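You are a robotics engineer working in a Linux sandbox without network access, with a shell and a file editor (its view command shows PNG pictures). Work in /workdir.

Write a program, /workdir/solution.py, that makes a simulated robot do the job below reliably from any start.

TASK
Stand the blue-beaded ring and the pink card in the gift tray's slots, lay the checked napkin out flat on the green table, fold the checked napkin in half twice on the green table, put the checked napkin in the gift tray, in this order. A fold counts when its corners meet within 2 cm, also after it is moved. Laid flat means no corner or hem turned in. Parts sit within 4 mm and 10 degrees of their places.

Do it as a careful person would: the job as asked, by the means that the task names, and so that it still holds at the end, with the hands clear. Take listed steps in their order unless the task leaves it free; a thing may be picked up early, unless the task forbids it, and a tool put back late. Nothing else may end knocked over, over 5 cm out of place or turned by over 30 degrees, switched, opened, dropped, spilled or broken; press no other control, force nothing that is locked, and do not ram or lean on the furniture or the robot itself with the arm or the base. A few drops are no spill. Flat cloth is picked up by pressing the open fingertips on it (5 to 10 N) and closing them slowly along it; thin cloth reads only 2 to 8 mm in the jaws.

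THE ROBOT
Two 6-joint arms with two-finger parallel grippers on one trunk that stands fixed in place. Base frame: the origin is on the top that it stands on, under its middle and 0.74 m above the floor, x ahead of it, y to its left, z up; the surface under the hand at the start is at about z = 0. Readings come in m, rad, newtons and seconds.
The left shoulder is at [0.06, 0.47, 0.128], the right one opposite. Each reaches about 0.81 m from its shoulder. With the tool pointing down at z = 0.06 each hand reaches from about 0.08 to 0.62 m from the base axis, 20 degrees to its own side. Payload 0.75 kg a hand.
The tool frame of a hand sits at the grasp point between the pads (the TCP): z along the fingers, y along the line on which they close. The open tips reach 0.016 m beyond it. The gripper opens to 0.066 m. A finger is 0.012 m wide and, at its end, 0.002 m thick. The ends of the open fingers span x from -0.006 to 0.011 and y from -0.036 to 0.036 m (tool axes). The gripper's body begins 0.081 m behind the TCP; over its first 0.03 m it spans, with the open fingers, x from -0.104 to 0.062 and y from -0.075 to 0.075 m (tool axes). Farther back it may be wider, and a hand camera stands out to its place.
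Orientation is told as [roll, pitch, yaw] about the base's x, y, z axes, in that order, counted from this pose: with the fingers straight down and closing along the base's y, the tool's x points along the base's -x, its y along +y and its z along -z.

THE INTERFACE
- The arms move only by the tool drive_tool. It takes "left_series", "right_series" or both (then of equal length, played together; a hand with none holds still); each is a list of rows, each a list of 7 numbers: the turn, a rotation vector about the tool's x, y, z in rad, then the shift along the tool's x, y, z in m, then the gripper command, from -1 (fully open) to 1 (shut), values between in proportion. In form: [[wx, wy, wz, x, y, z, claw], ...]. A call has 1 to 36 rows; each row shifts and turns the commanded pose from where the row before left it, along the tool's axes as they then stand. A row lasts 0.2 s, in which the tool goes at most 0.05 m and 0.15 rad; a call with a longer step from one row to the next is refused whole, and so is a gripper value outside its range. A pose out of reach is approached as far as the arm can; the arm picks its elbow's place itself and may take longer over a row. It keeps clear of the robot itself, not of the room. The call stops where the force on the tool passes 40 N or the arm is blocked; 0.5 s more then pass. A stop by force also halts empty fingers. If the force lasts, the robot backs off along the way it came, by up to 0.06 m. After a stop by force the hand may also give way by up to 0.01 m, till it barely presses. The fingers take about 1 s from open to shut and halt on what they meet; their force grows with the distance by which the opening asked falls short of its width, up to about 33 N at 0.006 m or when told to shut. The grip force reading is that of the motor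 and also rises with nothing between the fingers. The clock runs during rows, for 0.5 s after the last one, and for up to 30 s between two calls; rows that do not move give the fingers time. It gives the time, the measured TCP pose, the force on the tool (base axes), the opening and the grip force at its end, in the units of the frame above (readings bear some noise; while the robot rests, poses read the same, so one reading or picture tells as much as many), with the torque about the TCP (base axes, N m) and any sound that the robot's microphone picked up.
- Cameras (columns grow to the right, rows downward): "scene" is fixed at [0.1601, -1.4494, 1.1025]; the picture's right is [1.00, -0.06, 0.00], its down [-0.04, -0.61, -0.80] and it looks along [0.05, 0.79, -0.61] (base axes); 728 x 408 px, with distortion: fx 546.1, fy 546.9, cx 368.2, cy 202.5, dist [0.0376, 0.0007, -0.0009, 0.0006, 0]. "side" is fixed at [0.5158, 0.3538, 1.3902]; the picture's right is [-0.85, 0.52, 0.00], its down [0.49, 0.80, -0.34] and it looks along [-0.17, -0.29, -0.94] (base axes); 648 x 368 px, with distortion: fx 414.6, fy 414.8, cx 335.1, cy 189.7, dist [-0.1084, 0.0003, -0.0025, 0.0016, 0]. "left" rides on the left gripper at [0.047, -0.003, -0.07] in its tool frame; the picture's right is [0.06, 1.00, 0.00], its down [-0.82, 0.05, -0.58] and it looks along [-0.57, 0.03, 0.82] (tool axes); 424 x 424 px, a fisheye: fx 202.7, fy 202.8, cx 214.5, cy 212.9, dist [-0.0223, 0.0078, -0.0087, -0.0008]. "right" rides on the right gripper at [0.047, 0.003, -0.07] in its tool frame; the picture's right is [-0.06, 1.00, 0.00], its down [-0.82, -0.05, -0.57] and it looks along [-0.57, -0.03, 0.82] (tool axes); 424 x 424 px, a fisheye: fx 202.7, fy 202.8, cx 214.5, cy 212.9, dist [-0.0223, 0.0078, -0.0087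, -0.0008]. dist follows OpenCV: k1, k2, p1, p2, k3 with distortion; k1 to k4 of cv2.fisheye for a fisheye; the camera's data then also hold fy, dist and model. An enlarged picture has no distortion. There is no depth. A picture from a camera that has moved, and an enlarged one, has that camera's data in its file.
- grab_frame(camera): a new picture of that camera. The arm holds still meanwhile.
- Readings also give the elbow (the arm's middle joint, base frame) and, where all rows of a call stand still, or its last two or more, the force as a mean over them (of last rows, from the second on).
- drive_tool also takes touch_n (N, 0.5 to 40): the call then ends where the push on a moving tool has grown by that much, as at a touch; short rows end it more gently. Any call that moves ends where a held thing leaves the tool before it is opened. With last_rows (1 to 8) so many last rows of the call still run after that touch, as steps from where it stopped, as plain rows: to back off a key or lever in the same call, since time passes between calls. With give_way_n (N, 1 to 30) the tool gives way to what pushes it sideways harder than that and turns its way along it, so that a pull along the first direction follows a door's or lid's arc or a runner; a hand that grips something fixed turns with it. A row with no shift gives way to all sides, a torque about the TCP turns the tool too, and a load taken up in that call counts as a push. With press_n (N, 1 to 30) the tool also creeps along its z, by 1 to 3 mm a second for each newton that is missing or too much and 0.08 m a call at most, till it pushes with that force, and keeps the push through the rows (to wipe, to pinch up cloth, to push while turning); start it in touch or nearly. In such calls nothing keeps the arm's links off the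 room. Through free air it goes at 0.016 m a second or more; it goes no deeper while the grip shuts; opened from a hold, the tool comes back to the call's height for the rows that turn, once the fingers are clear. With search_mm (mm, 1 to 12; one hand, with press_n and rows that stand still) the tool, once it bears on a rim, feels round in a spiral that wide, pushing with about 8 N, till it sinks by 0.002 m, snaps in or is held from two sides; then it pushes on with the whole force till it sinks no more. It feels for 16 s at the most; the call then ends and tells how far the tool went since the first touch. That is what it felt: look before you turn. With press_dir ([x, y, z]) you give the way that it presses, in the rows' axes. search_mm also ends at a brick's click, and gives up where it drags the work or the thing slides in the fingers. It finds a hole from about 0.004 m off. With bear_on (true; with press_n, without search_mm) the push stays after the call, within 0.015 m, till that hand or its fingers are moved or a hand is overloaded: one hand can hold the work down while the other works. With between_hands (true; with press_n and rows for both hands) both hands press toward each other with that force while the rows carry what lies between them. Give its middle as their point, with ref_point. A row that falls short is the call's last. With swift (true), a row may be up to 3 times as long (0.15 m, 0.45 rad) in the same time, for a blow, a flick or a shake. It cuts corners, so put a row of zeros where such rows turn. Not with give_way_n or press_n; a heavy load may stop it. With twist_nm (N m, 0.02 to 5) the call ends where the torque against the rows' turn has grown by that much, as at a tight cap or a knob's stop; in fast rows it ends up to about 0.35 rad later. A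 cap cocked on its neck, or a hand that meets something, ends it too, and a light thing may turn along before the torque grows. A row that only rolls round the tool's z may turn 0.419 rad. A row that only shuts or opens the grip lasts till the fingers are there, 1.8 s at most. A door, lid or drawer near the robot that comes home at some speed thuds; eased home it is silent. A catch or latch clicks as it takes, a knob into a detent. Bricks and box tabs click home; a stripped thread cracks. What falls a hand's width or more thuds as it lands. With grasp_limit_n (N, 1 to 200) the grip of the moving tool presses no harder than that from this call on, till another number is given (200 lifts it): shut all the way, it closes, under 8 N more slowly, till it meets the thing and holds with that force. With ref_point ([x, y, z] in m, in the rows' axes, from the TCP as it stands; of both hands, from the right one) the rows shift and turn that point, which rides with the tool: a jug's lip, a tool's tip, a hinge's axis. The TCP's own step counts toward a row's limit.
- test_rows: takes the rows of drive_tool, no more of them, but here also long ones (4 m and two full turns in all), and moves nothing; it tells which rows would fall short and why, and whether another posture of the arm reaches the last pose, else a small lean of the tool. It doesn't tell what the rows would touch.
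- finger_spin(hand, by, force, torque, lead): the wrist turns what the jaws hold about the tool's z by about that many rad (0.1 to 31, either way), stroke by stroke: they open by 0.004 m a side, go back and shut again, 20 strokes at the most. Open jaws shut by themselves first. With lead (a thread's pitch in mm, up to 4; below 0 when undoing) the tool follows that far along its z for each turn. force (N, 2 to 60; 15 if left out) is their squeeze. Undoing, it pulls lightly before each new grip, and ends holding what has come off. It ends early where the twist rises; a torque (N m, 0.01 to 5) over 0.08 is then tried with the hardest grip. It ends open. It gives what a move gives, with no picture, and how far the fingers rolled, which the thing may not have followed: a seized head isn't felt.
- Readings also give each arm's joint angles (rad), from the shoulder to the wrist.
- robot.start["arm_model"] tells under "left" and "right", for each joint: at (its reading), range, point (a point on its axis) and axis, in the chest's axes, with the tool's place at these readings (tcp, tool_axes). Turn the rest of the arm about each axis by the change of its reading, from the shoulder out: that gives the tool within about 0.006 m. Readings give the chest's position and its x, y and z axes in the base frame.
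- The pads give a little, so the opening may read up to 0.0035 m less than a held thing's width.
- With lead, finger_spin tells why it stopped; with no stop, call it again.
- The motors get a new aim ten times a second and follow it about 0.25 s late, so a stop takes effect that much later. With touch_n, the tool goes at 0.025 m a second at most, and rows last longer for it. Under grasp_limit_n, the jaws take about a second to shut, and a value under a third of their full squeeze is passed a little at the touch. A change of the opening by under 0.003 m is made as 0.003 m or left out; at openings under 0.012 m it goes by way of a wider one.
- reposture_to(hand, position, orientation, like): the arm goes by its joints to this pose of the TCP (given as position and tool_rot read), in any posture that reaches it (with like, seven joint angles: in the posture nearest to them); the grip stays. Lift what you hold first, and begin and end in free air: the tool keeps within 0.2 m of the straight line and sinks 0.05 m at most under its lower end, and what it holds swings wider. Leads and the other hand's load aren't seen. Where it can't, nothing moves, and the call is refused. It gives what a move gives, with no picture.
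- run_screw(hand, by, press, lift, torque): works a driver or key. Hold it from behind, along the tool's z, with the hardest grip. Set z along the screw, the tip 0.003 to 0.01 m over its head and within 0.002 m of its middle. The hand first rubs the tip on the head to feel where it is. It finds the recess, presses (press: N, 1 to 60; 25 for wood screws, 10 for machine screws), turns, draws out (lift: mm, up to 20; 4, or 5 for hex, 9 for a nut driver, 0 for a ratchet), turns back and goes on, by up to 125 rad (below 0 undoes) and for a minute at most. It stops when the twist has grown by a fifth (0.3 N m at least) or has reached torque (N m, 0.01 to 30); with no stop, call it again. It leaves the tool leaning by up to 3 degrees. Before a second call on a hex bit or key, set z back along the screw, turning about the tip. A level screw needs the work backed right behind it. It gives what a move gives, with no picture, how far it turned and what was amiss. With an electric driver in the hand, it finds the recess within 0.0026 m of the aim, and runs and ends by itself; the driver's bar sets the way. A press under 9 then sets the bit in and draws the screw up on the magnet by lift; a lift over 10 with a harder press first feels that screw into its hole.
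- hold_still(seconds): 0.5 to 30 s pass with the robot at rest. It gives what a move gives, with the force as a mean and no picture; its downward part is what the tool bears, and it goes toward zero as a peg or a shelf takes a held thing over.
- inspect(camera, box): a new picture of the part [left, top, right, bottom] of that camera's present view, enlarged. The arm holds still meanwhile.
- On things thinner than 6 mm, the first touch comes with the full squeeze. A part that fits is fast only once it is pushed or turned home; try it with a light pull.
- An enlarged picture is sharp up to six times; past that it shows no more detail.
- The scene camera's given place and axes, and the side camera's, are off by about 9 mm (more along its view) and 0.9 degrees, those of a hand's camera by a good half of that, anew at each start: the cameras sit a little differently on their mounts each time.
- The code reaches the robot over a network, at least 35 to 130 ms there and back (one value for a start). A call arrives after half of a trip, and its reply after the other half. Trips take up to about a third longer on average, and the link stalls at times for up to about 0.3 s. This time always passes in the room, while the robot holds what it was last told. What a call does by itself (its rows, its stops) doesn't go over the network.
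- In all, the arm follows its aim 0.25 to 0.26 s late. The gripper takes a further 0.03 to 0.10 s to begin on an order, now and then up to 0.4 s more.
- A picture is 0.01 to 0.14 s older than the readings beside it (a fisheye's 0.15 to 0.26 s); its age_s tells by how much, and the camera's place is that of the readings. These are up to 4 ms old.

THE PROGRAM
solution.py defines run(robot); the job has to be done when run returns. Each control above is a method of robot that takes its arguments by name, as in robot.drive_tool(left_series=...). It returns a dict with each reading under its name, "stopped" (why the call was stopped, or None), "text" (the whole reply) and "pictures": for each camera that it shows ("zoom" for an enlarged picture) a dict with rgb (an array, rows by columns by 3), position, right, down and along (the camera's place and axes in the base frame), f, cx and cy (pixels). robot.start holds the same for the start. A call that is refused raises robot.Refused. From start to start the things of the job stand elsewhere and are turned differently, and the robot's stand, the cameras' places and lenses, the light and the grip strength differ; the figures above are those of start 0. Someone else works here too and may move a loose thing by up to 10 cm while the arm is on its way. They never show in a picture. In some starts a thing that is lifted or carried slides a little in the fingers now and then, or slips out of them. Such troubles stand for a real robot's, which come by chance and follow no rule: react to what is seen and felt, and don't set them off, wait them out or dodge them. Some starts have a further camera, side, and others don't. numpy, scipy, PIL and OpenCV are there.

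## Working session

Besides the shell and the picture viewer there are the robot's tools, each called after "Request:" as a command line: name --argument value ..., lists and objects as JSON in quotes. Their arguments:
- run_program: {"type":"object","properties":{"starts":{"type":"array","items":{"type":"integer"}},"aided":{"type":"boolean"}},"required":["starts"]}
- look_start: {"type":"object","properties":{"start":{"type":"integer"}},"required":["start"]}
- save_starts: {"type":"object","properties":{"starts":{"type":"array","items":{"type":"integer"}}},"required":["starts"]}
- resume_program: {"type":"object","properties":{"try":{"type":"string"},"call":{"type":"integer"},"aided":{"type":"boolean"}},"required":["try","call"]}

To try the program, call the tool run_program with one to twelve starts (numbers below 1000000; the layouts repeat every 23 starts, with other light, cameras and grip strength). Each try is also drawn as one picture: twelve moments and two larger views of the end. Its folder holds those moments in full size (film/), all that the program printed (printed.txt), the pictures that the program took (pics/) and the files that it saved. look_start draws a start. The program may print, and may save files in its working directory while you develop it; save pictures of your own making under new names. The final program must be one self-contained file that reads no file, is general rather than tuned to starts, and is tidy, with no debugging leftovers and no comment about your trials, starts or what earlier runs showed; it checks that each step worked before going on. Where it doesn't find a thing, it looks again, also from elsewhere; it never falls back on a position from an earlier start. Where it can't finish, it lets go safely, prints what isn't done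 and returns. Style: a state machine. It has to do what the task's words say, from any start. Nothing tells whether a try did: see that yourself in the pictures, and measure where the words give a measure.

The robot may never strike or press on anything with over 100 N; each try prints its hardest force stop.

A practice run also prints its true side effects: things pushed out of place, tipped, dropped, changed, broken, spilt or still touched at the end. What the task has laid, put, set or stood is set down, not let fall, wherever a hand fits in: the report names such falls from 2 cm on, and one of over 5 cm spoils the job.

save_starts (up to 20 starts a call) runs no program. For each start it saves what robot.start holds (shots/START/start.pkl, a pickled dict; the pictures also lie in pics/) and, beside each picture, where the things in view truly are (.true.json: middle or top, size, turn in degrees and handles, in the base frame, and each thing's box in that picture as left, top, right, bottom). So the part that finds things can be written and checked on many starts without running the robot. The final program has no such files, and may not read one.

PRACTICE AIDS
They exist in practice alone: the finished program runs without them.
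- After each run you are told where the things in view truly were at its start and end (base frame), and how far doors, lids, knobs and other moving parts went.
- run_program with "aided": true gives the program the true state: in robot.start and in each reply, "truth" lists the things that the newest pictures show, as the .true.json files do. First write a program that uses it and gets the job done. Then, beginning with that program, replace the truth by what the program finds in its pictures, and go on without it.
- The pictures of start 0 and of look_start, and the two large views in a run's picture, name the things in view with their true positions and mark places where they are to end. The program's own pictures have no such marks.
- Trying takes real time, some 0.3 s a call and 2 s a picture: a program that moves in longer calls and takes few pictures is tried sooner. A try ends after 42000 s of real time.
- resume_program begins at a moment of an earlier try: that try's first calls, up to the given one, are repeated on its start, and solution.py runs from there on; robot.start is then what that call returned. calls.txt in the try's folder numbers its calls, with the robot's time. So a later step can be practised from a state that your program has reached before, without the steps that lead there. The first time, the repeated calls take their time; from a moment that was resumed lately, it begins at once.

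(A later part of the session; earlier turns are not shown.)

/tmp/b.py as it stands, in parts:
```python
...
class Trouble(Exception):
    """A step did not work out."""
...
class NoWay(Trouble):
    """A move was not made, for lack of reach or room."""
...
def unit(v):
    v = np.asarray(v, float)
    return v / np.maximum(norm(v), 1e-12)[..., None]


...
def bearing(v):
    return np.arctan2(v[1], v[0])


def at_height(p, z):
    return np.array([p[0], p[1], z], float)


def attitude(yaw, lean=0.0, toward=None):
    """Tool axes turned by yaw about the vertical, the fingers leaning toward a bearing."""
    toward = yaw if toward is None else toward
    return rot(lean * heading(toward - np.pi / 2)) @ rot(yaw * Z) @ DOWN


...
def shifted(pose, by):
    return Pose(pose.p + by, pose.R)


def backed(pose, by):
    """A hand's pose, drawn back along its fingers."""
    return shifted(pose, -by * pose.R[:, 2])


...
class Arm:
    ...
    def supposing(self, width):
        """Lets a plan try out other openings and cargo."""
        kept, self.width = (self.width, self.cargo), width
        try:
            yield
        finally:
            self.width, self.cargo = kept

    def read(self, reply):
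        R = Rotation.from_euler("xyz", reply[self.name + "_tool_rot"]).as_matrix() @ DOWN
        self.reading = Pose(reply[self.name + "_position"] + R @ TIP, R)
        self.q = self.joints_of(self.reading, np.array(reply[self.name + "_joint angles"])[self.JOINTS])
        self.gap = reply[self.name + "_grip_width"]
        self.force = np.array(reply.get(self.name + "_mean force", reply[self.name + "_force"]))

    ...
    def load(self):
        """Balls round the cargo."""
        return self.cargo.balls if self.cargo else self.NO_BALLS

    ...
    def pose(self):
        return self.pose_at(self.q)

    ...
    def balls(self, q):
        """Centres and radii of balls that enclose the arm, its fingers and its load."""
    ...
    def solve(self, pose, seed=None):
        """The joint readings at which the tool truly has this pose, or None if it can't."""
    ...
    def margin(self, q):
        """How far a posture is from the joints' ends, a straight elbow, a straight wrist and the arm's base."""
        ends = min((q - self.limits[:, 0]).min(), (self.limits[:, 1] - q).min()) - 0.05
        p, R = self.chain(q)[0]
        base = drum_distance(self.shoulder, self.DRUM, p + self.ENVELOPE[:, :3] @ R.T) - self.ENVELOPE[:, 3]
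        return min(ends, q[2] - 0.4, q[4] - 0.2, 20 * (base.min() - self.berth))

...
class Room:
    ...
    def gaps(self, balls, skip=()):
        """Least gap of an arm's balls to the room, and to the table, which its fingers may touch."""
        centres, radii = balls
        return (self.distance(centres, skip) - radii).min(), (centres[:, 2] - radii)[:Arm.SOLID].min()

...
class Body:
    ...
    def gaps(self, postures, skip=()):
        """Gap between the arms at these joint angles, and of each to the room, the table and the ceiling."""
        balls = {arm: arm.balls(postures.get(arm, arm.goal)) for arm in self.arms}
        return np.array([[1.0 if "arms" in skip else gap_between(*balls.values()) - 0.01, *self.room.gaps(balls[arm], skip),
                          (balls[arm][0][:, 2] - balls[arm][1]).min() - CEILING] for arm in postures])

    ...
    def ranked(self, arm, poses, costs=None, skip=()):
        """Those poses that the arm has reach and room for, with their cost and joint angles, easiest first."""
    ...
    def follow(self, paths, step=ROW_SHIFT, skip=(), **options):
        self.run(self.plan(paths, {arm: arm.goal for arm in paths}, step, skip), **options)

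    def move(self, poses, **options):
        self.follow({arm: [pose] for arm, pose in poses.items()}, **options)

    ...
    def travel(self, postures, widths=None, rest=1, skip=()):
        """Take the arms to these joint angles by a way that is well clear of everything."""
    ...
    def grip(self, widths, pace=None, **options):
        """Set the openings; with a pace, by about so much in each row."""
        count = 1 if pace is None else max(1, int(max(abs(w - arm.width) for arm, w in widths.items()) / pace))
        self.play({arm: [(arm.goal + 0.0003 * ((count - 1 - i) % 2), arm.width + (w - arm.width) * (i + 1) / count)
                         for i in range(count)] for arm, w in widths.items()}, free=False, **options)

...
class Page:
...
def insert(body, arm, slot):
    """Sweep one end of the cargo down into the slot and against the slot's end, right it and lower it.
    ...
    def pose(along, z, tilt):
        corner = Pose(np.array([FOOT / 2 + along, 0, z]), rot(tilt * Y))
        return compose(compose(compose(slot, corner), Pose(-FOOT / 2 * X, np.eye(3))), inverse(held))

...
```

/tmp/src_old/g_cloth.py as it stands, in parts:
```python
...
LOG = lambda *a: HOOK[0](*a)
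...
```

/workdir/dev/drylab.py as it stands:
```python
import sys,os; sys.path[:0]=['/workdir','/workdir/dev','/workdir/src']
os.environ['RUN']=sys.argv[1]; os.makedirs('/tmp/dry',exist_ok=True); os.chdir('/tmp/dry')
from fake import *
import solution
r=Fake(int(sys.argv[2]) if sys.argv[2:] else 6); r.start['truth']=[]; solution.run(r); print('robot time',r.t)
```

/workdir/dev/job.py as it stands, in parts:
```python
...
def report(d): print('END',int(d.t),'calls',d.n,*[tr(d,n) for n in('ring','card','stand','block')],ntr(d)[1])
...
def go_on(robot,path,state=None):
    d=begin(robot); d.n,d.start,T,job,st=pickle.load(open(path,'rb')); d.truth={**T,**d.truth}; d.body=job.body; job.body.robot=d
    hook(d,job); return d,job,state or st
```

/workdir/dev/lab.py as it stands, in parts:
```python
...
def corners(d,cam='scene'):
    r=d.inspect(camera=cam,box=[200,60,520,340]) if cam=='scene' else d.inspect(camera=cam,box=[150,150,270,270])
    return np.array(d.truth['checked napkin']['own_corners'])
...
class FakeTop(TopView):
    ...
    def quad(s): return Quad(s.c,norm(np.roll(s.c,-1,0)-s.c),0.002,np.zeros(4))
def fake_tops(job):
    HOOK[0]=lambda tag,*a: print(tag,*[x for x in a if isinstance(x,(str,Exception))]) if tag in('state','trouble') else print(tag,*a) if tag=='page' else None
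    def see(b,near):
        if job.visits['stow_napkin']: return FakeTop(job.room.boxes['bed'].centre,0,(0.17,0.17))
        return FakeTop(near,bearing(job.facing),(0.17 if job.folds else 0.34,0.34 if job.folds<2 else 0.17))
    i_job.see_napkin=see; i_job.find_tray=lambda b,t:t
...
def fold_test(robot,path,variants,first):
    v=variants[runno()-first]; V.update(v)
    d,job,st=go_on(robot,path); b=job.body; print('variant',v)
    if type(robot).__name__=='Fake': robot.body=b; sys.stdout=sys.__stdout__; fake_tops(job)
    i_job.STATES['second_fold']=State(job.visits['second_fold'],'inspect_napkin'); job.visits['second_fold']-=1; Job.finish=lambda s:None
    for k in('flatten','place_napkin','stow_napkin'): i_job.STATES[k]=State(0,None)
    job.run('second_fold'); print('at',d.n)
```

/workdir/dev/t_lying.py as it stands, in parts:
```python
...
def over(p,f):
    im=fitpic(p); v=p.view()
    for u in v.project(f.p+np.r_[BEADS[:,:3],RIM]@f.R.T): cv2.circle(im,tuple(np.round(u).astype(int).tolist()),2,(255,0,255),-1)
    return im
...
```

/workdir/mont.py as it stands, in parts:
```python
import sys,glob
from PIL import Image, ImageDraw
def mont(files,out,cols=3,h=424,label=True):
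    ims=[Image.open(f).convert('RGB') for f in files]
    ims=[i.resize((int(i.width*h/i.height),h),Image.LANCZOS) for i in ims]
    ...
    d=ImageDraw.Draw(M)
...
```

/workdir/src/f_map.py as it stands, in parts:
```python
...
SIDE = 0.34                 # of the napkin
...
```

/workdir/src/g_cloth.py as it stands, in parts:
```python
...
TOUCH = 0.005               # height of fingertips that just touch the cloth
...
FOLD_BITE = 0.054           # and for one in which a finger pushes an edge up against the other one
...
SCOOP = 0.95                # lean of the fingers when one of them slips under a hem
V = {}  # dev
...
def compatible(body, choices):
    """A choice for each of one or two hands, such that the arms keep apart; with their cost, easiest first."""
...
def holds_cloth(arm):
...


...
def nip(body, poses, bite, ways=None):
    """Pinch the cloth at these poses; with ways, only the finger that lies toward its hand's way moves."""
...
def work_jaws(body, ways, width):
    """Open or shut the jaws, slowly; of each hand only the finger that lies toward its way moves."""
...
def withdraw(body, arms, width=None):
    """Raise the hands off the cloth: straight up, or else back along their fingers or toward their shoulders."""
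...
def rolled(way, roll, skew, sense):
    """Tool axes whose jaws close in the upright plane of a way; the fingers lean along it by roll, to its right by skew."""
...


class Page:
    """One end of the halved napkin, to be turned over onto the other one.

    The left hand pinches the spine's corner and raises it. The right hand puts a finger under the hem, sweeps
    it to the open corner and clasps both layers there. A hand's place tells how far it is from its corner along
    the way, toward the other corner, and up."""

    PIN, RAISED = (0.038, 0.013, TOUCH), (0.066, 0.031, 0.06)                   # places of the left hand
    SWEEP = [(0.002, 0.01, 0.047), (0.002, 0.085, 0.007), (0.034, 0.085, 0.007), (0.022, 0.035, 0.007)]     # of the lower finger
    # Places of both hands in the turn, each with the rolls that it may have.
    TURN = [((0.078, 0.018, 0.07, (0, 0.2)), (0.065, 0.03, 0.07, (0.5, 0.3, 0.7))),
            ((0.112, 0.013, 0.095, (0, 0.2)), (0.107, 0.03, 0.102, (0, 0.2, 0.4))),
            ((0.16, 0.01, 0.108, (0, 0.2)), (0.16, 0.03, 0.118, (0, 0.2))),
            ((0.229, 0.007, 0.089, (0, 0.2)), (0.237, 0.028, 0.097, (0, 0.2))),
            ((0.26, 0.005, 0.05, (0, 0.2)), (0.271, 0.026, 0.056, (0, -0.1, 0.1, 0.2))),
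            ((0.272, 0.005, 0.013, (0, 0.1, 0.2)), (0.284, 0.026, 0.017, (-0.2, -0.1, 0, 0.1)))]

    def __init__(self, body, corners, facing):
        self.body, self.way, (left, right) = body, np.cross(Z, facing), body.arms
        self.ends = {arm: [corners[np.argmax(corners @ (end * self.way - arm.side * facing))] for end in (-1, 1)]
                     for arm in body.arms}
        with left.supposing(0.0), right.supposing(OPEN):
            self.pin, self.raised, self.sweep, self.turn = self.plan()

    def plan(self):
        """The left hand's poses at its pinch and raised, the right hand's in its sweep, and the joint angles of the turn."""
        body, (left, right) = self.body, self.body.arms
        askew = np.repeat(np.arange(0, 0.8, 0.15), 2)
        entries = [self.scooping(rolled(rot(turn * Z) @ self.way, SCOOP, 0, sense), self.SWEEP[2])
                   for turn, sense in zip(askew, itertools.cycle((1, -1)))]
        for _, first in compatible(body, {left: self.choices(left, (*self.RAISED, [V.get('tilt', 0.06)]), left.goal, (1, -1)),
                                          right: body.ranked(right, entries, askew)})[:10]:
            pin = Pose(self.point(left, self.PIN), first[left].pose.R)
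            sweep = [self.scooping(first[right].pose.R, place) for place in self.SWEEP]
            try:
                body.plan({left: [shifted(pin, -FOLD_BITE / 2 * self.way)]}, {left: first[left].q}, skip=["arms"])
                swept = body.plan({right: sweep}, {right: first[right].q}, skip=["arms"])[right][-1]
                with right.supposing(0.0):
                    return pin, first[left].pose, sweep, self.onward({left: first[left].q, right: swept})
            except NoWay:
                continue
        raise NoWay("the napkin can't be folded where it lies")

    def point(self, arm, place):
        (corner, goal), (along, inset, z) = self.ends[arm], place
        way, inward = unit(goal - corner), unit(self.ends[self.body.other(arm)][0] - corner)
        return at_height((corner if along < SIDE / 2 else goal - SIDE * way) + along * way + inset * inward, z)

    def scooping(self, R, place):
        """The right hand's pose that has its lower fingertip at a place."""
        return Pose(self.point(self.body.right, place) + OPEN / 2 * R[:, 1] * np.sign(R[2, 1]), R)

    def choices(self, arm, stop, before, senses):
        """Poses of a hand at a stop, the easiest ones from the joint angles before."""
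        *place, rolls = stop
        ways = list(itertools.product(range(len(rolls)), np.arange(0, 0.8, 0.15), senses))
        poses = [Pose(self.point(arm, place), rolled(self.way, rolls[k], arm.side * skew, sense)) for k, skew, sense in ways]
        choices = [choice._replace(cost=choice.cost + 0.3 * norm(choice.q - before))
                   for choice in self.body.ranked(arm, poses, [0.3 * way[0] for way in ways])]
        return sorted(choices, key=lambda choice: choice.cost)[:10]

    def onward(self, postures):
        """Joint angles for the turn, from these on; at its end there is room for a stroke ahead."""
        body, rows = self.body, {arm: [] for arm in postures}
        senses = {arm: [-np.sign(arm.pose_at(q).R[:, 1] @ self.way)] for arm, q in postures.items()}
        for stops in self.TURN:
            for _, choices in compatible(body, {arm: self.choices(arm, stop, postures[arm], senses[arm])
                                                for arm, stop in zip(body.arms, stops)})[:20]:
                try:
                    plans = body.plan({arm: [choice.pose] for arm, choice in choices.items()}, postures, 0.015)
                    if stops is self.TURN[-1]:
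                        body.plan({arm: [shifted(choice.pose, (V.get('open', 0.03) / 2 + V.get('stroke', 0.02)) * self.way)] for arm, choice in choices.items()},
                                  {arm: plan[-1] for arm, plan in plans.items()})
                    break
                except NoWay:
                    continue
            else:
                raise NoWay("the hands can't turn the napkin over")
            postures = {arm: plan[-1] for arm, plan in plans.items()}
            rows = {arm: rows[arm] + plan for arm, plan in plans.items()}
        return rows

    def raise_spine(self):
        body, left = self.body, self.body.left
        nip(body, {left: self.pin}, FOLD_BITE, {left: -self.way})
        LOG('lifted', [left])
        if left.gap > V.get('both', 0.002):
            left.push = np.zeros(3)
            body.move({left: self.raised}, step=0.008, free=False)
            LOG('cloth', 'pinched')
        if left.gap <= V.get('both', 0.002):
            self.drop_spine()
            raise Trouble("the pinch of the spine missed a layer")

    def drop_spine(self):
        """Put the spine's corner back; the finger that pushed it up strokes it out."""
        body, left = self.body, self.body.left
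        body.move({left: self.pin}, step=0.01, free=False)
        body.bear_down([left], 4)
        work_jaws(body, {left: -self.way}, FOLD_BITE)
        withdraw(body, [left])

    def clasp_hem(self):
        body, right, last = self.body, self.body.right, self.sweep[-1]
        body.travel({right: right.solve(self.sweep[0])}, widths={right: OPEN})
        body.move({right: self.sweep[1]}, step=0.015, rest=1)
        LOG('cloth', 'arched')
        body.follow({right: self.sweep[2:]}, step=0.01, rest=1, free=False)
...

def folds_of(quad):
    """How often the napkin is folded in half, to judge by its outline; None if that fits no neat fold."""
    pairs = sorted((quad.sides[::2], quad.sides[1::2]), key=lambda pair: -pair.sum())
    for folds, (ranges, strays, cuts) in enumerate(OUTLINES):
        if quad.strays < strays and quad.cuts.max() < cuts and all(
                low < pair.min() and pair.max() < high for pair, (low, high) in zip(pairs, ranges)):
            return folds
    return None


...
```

View /workdir/pics/m.png

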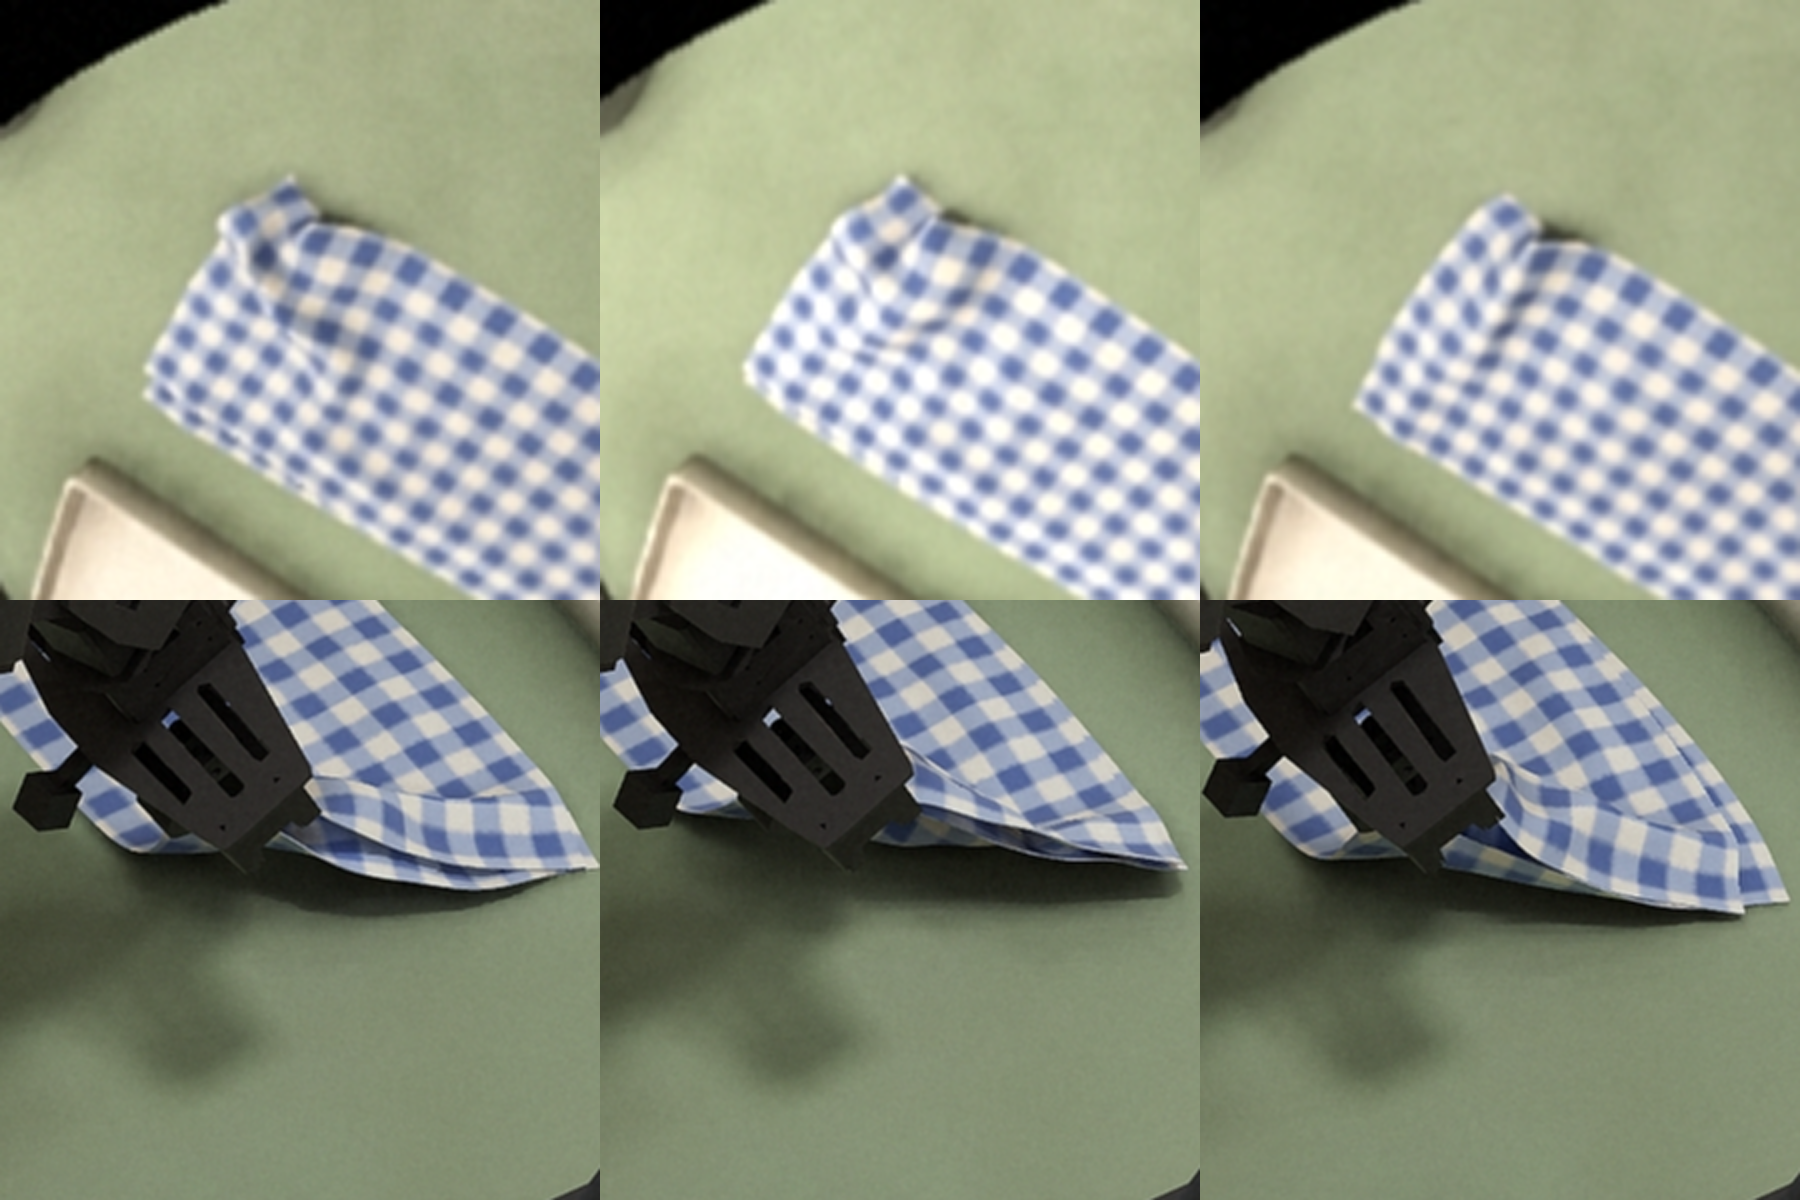

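```bash
cd /workdir && cp -r src bak/src_086 && python - <<'E'
p='src/g_cloth.py'; s=open(p).read()
old=s[s.index("class Page:"):s.index("def folds_of(quad):")]
new='''class Page:
    """One end of the halved napkin, to be turned over onto the other one.

    The left hand pinches the spine near that end and raises it. The right hand puts a finger under the hem, clasps
    both layers and turns them over. A place tells how far a point is along the way, in from the spine, and up."""

    def __init__(self, body, corners, facing):
        self.body, self.way, self.facing = body, np.cross(Z, facing), facing
        self.corners = [[corners[np.argmax(corners @ (end * self.way + side * facing))] for side in (-1, 1)] for end in (-1, 1)]
        with body.left.supposing(0.0), body.right.supposing(OPEN):
            self.pin, self.raised, self.entry, self.turn = self.plan()

    def point(self, along, inset, z):
        near, far = (spine + inset / (SIDE / 2) * (edge - spine) for spine, edge in self.corners)
        way = unit(far - near)
        return at_height((near if along < SIDE / 2 else far - SIDE * way) + along * way, z)

    def scooping(self, R, along, z):
        """The right hand's pose that has its lower fingertip at a place."""
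        return Pose(self.point(along, V.get('inset', 0.085), z) + OPEN / 2 * R[:, 1] * np.sign(R[2, 1]), R)

    def plan(self):
        """The left hand's poses at its pinch and raised, the right hand's on its way in, and its joint angles in the turn."""
        body, (left, right) = self.body, self.body.arms
        tilt = rot(-0.07 * self.way)
        pins = [Pose(self.point(V.get('pin', 0.022), 0.04, TOUCH + 0.001), tilt @ attitude(bearing(self.way) + turn, lean, bearing(self.way)))
                for turn in (0, np.pi) for lean in (0, 0.2, -0.2, -0.4)]
        pins = body.ranked(left, pins)
        raised = [Pose(self.point(V.get('pin', 0.022) + V.get('fw', 0.02), 0.04, V.get('up', 0.055)), rot(-skew * self.way) @ pin.pose.R) for pin in pins[:2] for skew in (0.3, 0.5)]
        skews = np.repeat(np.arange(0.3, 0.85, 0.1), 2)
        entries = [self.scooping(rolled(self.way, SCOOP, -skew, sense), V.get('deep', 0.02), 0.007) for skew, sense in zip(skews, itertools.cycle((1, -1)))]
        options = []
        for cost, first in compatible(body, {left: body.ranked(left, raised), right: body.ranked(right, entries, skews)})[:24]:
            pin = next(pin.pose for k, pin in enumerate(pins) if any(first[left].pose is pose for pose in raised[2 * k:2 * k + 2]))
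            R = first[right].pose.R
            entry = [self.scooping(R, -0.012, 0.047), self.scooping(R, -0.012, 0.007), first[right].pose]
            for last in V.get('rolls', (-0.4, -0.2, 0.0)):
                arc = [(0.07, 0.07, 0.6), (0.112, 0.105, 0.3), (0.163, 0.122, 0.0), (0.24, 0.1, last / 2), (0.275, 0.058, last), (0.29, 0.017, last)]
                path = [Pose(self.point(along + V.get('more', 0) * (along > 0.2), V.get('inset', 0.085), z + V.get('more', 0) * (z > 0.08)), rot((SCOOP - roll) * np.cross(Z, self.way)) @ R) for along, z, roll in arc]
                try:
                    body.plan({left: [pin, shifted(pin, -FOLD_BITE / 2 * self.facing)]}, {left: first[left].q}, skip=["arms"])
                    body.plan({right: entry}, {right: first[right].q}, skip=["arms"])
                    body.plan({right: path + [shifted(path[-1], 0.04 * self.way)]}, {right: first[right].q}, 0.015, ["arms"])
                except NoWay:
                    continue
                options.append((cost + 3 * last, (pin, first[left].pose, entry, path)))
                break
        if not options:
            raise NoWay("the napkin can't be folded where it lies")
        return min(options, key=lambda option: option[0])[1]

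    def raise_spine(self):
        body, left = self.body, self.body.left
        nip(body, {left: self.pin}, FOLD_BITE, {left: -self.facing})
        left.push = np.zeros(3)
        body.move({left: self.raised}, step=0.008, free=False)
        LOG('lifted', [left])
        LOG('cloth', 'pinched')
        if not holds_cloth(left):
            raise Trouble("a pinch came up empty")

    def clasp_hem(self):
        body, (left, right) = self.body, self.body.arms
        body.travel({right: right.solve(self.entry[0])}, widths={right: OPEN})
        body.move({right: self.entry[1]}, step=0.015, rest=1)
        body.move({right: self.entry[2]}, step=0.008, rest=1, free=False)
        LOG('cloth', 'swept')
        body.grip({right: 0.0}, pace=0.009)
        LOG('cloth', 'clasped')
        body.grip({left: 0.03}, pace=0.01)
        body.move({left: backed(left.aim, 0.06)}, step=0.02, skip=["arms"])
        body.travel({left: left.parked})
        LOG('cloth', 'alone')
        if not holds_cloth(right):
            raise Trouble("the clasp missed the hem")

    def turn_over(self):
        """The rear finger stays put as the jaws open, and then strokes the hem over."""
        body, right = self.body, self.body.right
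        body.follow({right: self.turn[:3]}, step=0.015, free=False)
        LOG('cloth', 'apex')
        body.follow({right: self.turn[3:]}, step=0.015, rest=1, free=False)
        LOG('cloth', 'turned')
        work_jaws(body, {right: right.aim.R[:, 1] * np.sign(right.aim.R[:, 1] @ self.way)}, V.get('open', 0.03))
        LOG('cloth', 'opened')
        body.move({right: shifted(right.aim, V.get('stroke', 0.015) * self.way)}, step=0.008, free=False)
        LOG('cloth', 'stroked')
        withdraw(body, [right])


def fold_second(body, corners, facing):
    """Fold the halved napkin, whose open edge faces a way."""
    page = Page(body, corners, facing)
    LOG('page', [(round(float(np.arcsin(p.R[:, 2] @ page.way)), 1), round(float(p.R[:, 2] @ facing), 1), round(float(p.R[0, 0]), 1)) for p in [page.pin, page.raised, page.entry[2], page.turn[-1]]])
    page.raise_spine()
    page.clasp_hem()
    page.turn_over()


'''
s=s.replace(old,new)
open(p,'w').write(s)
E
cat > solution.py <<'E'
import sys; sys.path.insert(0,'/workdir/dev')
from lab import *
@guarded
def run(robot):
    V.update([dict()][0])
    d,job,st=go_on(robot,'/workdir/runs/078_start61/c296.pkl'); b=job.body; print(V)
    if type(robot).__name__=='Fake': robot.body=b; sys.stdout=sys.__stdout__; fake_tops(job)
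    i_job.STATES['flatten']=State(0,None); i_job.STATES['place_napkin']=State(job.visits['place_napkin']+4,'inspect_napkin')
    job.run('second_fold'); report(d)
E
time python dev/drylab.py 87 15 2>&1 | head -14; python - <<'E'
import sys; sys.path[:0]=['/workdir/src']
from g_cloth import *
facing=-Y; way=X
print('tilt: jaws', (rot(-0.07*way)@attitude(0))[:,1], ' left skew', (rot(-0.3*way)@attitude(0))[:,2], 'right', rolled(way,0,-0.5,1)[:,2], (rot((SCOOP-0)*np.cross(Z,way))@rolled(way,SCOOP,-0.5,1))[:,2])
E
```

```text
state second_fold
second_fold: the napkin can't be folded where it lies
trouble the napkin can't be folded where it lies
state inspect_napkin
state second_fold
second_fold: the napkin can't be folded where it lies
trouble the napkin can't be folded where it lies
state inspect_napkin
state second_fold
second_fold: the napkin can't be folded where it lies
trouble the napkin can't be folded where it lies
state inspect_napkin
state second_fold
second_fold: the napkin can't be folded where it lies
tilt: jaws [ 0.          0.997551   -0.06994285]  left skew [ 0.         -0.29552021 -0.95533649] right [ 0.          0.47942554 -0.87758256] [-4.43865706e-17  4.79425539e-01 -8.77582562e-01]
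real	0m25.502s
user	0m25.559s
sys	0m0.065s
```

```bash
cd /workdir && cat > /tmp/t3.py <<'E'
import sys,os; sys.path[:0]=['/workdir','/workdir/dev','/workdir/src']
from lab import *
n,start,T,job,st=pickle.load(open('runs/078_start61/c296.pkl','rb')); b=job.body; L,R=b.arms
Page.plan=lambda s:(0,0,0,0)
p=Page(b,job.top.quad().corners,job.facing); print(p.corners)
L.width=0;R.width=OPEN
tilt = rot(-0.07 * p.way)
pins = [Pose(p.point(0.022, 0.04, TOUCH + 0.001), tilt @ attitude(bearing(p.way) + turn, lean, bearing(p.way))) for turn in (0, np.pi) for lean in (0, 0.2, -0.2, -0.4)]
for P in pins:
    for skew in(0,0.3,0.5):
        q=L.solve(Pose(p.point(0.042,0.04,0.055),rot(-skew*p.way)@P.R)); print('pin',L.solve(P) is not None,skew,None if q is None else (q.round(2),b.room.gaps(L.balls(q))))
for skew in np.arange(0,0.85,0.1):
  for sense in(1,-1):
    Rr=rolled(p.way,SCOOP,-skew,sense); P=p.scooping(Rr,0.02,0.007); q=R.solve(P)
    if q is None: print(skew,sense,None); continue
    s='%.1f %d %s %s'%(skew,sense,q.round(2),np.round(b.room.gaps(R.balls(q)),3))
    for along,z,roll in [(0.07, 0.07, 0.6), (0.112, 0.105, 0.3), (0.163, 0.122, 0.0), (0.24, 0.1, -0.1), (0.29, 0.017, -0.2), (0.33, 0.017, -0.2), (0.33, 0.017, 0)]:
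        q2=R.solve(Pose(p.point(along,0.085,z),rot((SCOOP-roll)*np.cross(Z,p.way))@Rr),q); s+=' --' if q2 is None else ' %.2f'%R.margin(q2); q=q if q2 is None else q2
    print(s)
E
python /tmp/t3.py
```

```text
[[array([0.1877, 0.0178, 0.002 ]), array([ 0.2166, -0.1561,  0.002 ])], [array([0.537 , 0.0559, 0.002 ]), array([ 0.5593, -0.1165,  0.002 ])]]
pin True 0 (array([1.2 , 0.58, 1.25, 0.05, 1.25, 1.37]), (np.float64(0.0677407976588299), np.float64(0.12411146482820826)))
pin True 0.3 (array([1.17, 0.39, 1.62, 0.15, 0.78, 1.28]), (np.float64(0.0746985647179794), np.float64(0.11821457192461485)))
pin True 0.5 (array([1.15, 0.31, 1.82, 0.34, 0.48, 1.1 ]), (np.float64(0.07688659600006445), np.float64(0.10032114496617742)))
pin True 0 (array([ 1.28,  0.56,  1.3 , -0.17,  1.2 ,  1.53]), (np.float64(0.06870300965723938), np.float64(0.11349977655733487)))
pin True 0.3 (array([ 1.27,  0.37,  1.66, -0.18,  0.73,  1.61]), (np.float64(0.07520364709747585), np.float64(0.10830622206325444)))
pin True 0.5 (array([ 1.25,  0.3 ,  1.85, -0.23,  0.42,  1.69]), (np.float64(0.07725497798381736), np.float64(0.09844230853026537)))
pin True 0 (array([1.12, 0.63, 1.19, 0.25, 1.33, 1.24]), (np.float64(0.06564787269317676), np.float64(0.12812239739686923)))
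pin True 0.3 (array([1.08, 0.44, 1.55, 0.42, 0.9 , 1.02]), (np.float64(0.07311643779923721), np.float64(0.1186167401431504)))
pin True 0.5 (array([1.05, 0.36, 1.75, 0.67, 0.66, 0.74]), (np.float64(0.07550713458736583), np.float64(0.09817501702613349)))
pin True 0 (array([1.05, 0.69, 1.11, 0.43, 1.44, 1.14]), (np.float64(0.062322456720843605), np.float64(0.1043166601797049)))
pin True 0.3 (array([1.  , 0.52, 1.47, 0.62, 1.07, 0.85]), (np.float64(0.07027063132957506), np.float64(0.09985404563895897)))
pin True 0.5 (array([0.97, 0.45, 1.66, 0.84, 0.88, 0.56]), (np.float64(0.07288130856112268), np.float64(0.09208947111939053)))
pin True 0 (array([ 1.21,  0.57,  1.26,  0.05,  1.24, -1.75]), (np.float64(0.06795332276670529), np.float64(0.1236069240367875)))
pin True 0.3 (array([ 1.19,  0.39,  1.63,  0.15,  0.78, -1.84]), (np.float64(0.07484266056824479), np.float64(0.11771003515143963)))
pin True 0.5 (array([ 1.17,  0.31,  1.83,  0.32,  0.47, -2.01]), (np.float64(0.07700771599220191), np.float64(0.10032114472670603)))
pin True 0 (array([ 1.3 ,  0.56,  1.31, -0.17,  1.2 , -1.6 ]), (np.float64(0.06873757293785876), np.float64(0.12936084934502043)))
pin True 0.3 (array([ 1.28,  0.38,  1.66, -0.19,  0.73, -1.51]), (np.float64(0.06334696207179166), np.float64(0.11888404094087848)))
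pin True 0.5 (array([ 1.27,  0.3 ,  1.86, -0.26,  0.42, -1.41]), (np.float64(0.057068554104547094), np.float64(0.09844230778235355)))
pin True 0 (array([ 1.13,  0.62,  1.2 ,  0.25,  1.33, -1.89]), (np.float64(0.06605140006045146), np.float64(0.11280481412469806)))
pin True 0.3 (array([ 1.1 ,  0.43,  1.57,  0.42,  0.9 , -2.11]), (np.float64(0.07344795351095701), np.float64(0.10761122605941958)))
pin True 0.5 (array([ 1.07,  0.35,  1.76,  0.66,  0.65, -2.38]), (np.float64(0.07580775776164533), np.float64(0.0981750171957943)))
pin True 0 (array([ 1.06,  0.68,  1.12,  0.43,  1.43, -1.99]), (np.float64(0.06293407397427236), np.float64(0.0988644826568536)))
pin True 0.3 (array([ 1.02,  0.5 ,  1.48,  0.62,  1.06, -2.28]), (np.float64(0.07082459812796787), np.float64(0.09458134639734933)))
pin True 0.5 (array([ 0.99,  0.43,  1.67,  0.84,  0.87, -2.57]), (np.float64(0.07340630281465355), np.float64(0.08865817297547748)))
0.0 1 [ 1.56  0.44  1.96 -1.23  1.03  0.73] [0.023 0.027] 0.74 0.80 0.55 -- -- -- --
0.0 -1 [ 1.56  0.42  1.99 -1.24  1.03 -2.39] [0.027 0.027] -- -- -- -- -- -- --
0.1 1 [ 1.55  0.39  2.05 -1.34  0.94  0.82] [0.036 0.026] 0.61 0.83 0.62 -- -- -- --
0.1 -1 [ 1.54  0.38  2.08 -1.36  0.93 -2.3 ] [0.041 0.026] -- -- -- -- -- -- --
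0.2 1 [ 1.53  0.35  2.13 -1.48  0.85  0.93] [0.048 0.025] 0.47 0.70 0.68 0.03 -- -- --
0.2 -1 [ 1.52  0.34  2.16 -1.5   0.84 -2.19] [0.038 0.025] 0.01 -- -- -- -- -- --
0.3 1 [ 1.51  0.32  2.21 -1.65  0.77  1.07] [0.051 0.024] 0.32 0.58 0.73 0.28 -- -- --
0.3 -1 [ 1.5   0.31  2.24 -1.68  0.77 -2.05] [0.029 0.024] 0.03 -- -- -- -- -- --
0.4 1 [ 1.47  0.29  2.28 -1.86  0.71  1.23] [0.047 0.021] 0.18 0.47 0.77 0.41 -- -- --
0.4 -1 [ 1.46  0.28  2.31 -1.89  0.71 -1.88] [0.021 0.021] 0.08 -- -- -- -- -- --
0.5 1 [ 1.43  0.27  2.35 -2.1   0.68  1.43] [0.04  0.018] 0.03 0.37 0.81 0.46 -- -- --
0.5 -1 [ 1.42  0.27  2.37 -2.14  0.68 -1.68] [0.012 0.018] 0.01 -- -- -- -- -- --
0.6 1 [ 1.38  0.27  2.4  -2.37  0.68  1.64] [0.034 0.015] -- -- -- -- -- -- --
0.6 -1 [ 1.36  0.27  2.42 -2.41  0.69 -1.48] [0.004 0.015] -- -- -- -- -- -- --
0.7 1 [ 1.32  0.27  2.45 -2.64  0.71  1.83] [0.028 0.011] -- -- -- -- -- -- --
0.7000000000000001 -1 None
0.8 1 None
0.8 -1 None
```

```bash
cd /workdir && python - <<'E'
p='src/g_cloth.py'; s=open(p).read()
old=s[s.index("            for last in V.get('rolls'"):s.index("        if not options:\n            raise NoWay(\"the napkin can't be folded where it lies\")\n        return min")]
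new='''            for last, twist in sorted(itertools.product((-0.2, 0.0, 0.1, 0.2, 0.3), (0, 0.1, 0.2, 0.3)), key=lambda end: 3 * end[0] + 2 * end[1]):
                arc = [(0.07, 0.07, 0.65), (0.112, 0.105, 0.4), (0.163, 0.122, 0.2), (0.24, 0.1, last), (0.275, 0.058, last), (0.29, 0.017, last)]
                path = [Pose(self.point(along + V.get('more', 0) * (along > 0.2), V.get('inset', 0.085), z + V.get('more', 0) * (z > 0.08)),
                             rot(-roll * np.cross(Z, self.way)) @ rot(twist * min(1, along / 0.24) * self.way) @ rot(SCOOP * np.cross(Z, self.way)) @ R) for along, z, roll in arc]
                if right.solve(shifted(path[-1], 0.035 * self.way)) is None:
                    continue
                try:
                    body.plan({left: [pin, shifted(pin, -FOLD_BITE / 2 * self.facing)]}, {left: first[left].q}, skip=["arms"])
                    body.plan({right: entry}, {right: first[right].q}, skip=["arms"])
                    body.plan({right: path + [shifted(path[-1], 0.035 * self.way)]}, {right: first[right].q}, 0.015, ["arms"])
                except NoWay:
                    break
                options.append((cost + 3 * last + 2 * twist, (pin, first[left].pose, entry, path)))
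                break
'''
s=s.replace(old,new).replace("skews = np.repeat(np.arange(0.3, 0.85, 0.1), 2)","skews = np.repeat(np.arange(0.2, 0.55, 0.1), 2)").replace("body.ranked(right, entries, skews)})[:24]","body.ranked(right, entries)})[:24]")
open(p,'w').write(s)
E
time python dev/drylab.py 87 15 2>&1 | head -14
```

```text
state second_fold
page [(-0.2, 0.1, -1.0), (-0.2, 0.5, -1.0), (0.8, -0.5, 0.5), (-0.0, -0.5, 0.1)]
state inspect_napkin
state place_napkin
state inspect_napkin
state place_napkin
state inspect_napkin
state stow_napkin
state inspect_napkin
state block_back
All done.
END 80 calls 337 ring [ 454 -270   51] y90 t0 card [ 454 -390   43] y90 t0 stand [256 443  13] y-50 t0 block [123 290  15] y-74 t0 open 0.51 top 10 pairs 4 6 [ 216 -157    1] [ 213 -152    1] [ 550 -118    5] [ 550 -115    3]
robot time 80.39999999999998
real	0m3.951s
user	0m4.098s
sys	0m0.052s
```

Request:
resume_program --try "078_start61" --call 296 --aided true

```text
start 61: the program ran to its end; ended at 579 s after 64 calls; force stops 0; side effects: none; picture: runs/087_start61/film.png
truly, at the start (base frame, m): blue-beaded ring middle [0.087, 0.217, 0.038], turned 177.0 degrees; pink card middle [0.257, 0.444, 0.038], turned -51.0 degrees; checked napkin middle [0.426, 0.271, 0.022], its own corners [[0.341, 0.341, 0.001], [0.37, 0.213, 0.001], [0.39, 0.226, 0.025], [0.544, 0.361, 0.001]], 21% lying open; green table top [0.33, 0.005, 0.0], turned -90.0 degrees; gift tray top [0.305, -0.33, 0.005], turned -90.0 degrees; card stand middle [0.258, 0.444, 0.013], turned -51.0 degrees; ring block middle [0.123, 0.29, 0.015], turned -74.0 degrees; gift tray middle [0.33, -0.33, 0.016], turned -90.0 degrees
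truly, at the end (base frame, m): blue-beaded ring middle [0.453, -0.27, 0.051], turned 90.0 degrees; pink card middle [0.454, -0.39, 0.043], turned 90.0 degrees; checked napkin middle [0.314, -0.31, 0.009], its own corners [[0.4, -0.225, 0.014], [0.399, -0.247, 0.009], [0.419, -0.278, 0.006], [0.399, -0.219, 0.01]], 29% lying open; green table top [0.33, 0.005, 0.0], turned -90.0 degrees; gift tray top [0.306, -0.33, 0.005], turned -90.0 degrees; card stand middle [0.256, 0.443, 0.013], turned -50.0 degrees; gift tray middle [0.331, -0.33, 0.016], turned -90.0 degrees; ring block middle [0.123, 0.29, 0.015], turned -74.0 degrees; fretwork pane middle [0.142, -0.7, 0.053], turned 0.0 degrees; fretwork pane middle [0.142, -0.75, 0.053], turned 0.0 degrees
```

```bash
cd /workdir && cat runs/087_start61/out.txt | cut -c1-230; python mont.py 5 380 runs/087_start61/v/*.png
```

```text
{}
296 t480 == second_fold
  page [(-0.2, 0.1, -1.0), (-0.2, 0.5, -1.0), (0.8, -0.5, 0.5), (-0.0, -0.5, 0.1)]
 303 pinch [[-0.7, -0.1, -0.3]] [0.0021] [0.0021]
 304 cloth pinched [236 -18  53] 0.0021 | [ 540 -107    6] [ 201 -123    2] [ 205 -154    1] [ 543 -105    4]
 308 cloth swept [236 -17  53] 0.0021 [241 -64  34] 0.0660 | [ 540 -107    6] [ 203 -122    9] [ 205 -152    1] [ 543 -105    4]
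 310 cloth clasped [237 -17  53] 0.0021 [242 -64  34] 0.0022 | [ 540 -107    6] [ 213 -120   25] [ 205 -147    9] [ 543 -105    4]
 314 cloth alone [242 -63  35] 0.0022 | [ 540 -107    6] [ 214 -121   28] [ 205 -146   11] [ 543 -105    4]
 316 cloth apex [360 -51 119] 0.0022 | [ 540 -107    6] [ 345 -120  119] [ 317 -116  101] [ 543 -105    4]
 318 cloth turned [495 -36  16] 0.0022 | [ 540 -107    7] [530 -95  17] [ 532 -113   17] [ 543 -105    3]
 320 cloth opened [510 -33  16] 0.0303 | [ 540 -107    6] [533 -97   5] [ 533 -115    3] [ 543 -106    3]
 322 cloth stroked [525 -30  16] 0.0303 | [ 540 -107    6] [534 -98   5] [ 533 -115    2] [ 543 -106    3]
323 t521 == inspect_napkin
 326 NAP area 0.0311 dev 1 sides [178 172 183 173] folds 2 | open 0.27 top 25 worst 17 [ 540 -107    6] [533 -98   5] [ 543 -106    3] [ 533 -115    2] cuts [ 5  3 11  3]
326 t524 == place_napkin
 333 slid [306 -32   6] 0.0660 | [387  53   6] [376  48   5] [393  44   2] [385  56   3]
334 t537 == inspect_napkin
 337 NAP area 0.0315 dev 2 sides [178 177 173 182] folds 2 | open 0.26 top 25 worst 18 [384  53   6] [374  47   5] [383  56   3] [391  44   2] cuts [ 4  4  2 11]
337 t540 == stow_napkin
  tray [ 0.3343 -0.3309  0.0036] 0.671875
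 348 cloth taken [305 -80   5] 0.0070 | [404  44   5] [400  35   4] [416  18   1] [403  47   3]
 349 pinch [[-0.4, -1.7, -2.4]] [0.007] [0.003]
 351 cloth drawn [ 307 -375   18] 0.0032 | [ 400 -225   14] [ 400 -248    8] [ 419 -278    6] [ 399 -219   10]
356 t570 == inspect_napkin
 359 NAP area 0.0286 dev 16 sides [169 172 189 153] folds None | open 0.29 top 25 pairs 7 37 [ 399 -247    9] [ 419 -278    6] [ 400 -225   14] [ 399 -219   10] cuts [ 3  3 21  2]
Not done: lay the napkin out flat; fold the napkin twice; put the napkin in the tray.
END 579 calls 360 ring [ 453 -270   51] y90 t0 card [ 454 -390   43] y90 t0 stand [256 443  13] y-50 t0 block [123 290  15] y-74 t0 open 0.29 top 25 pairs 7 37 [ 399 -247    9] [ 419 -278    6] [ 400 -225   14] [ 399 -219   10]
```

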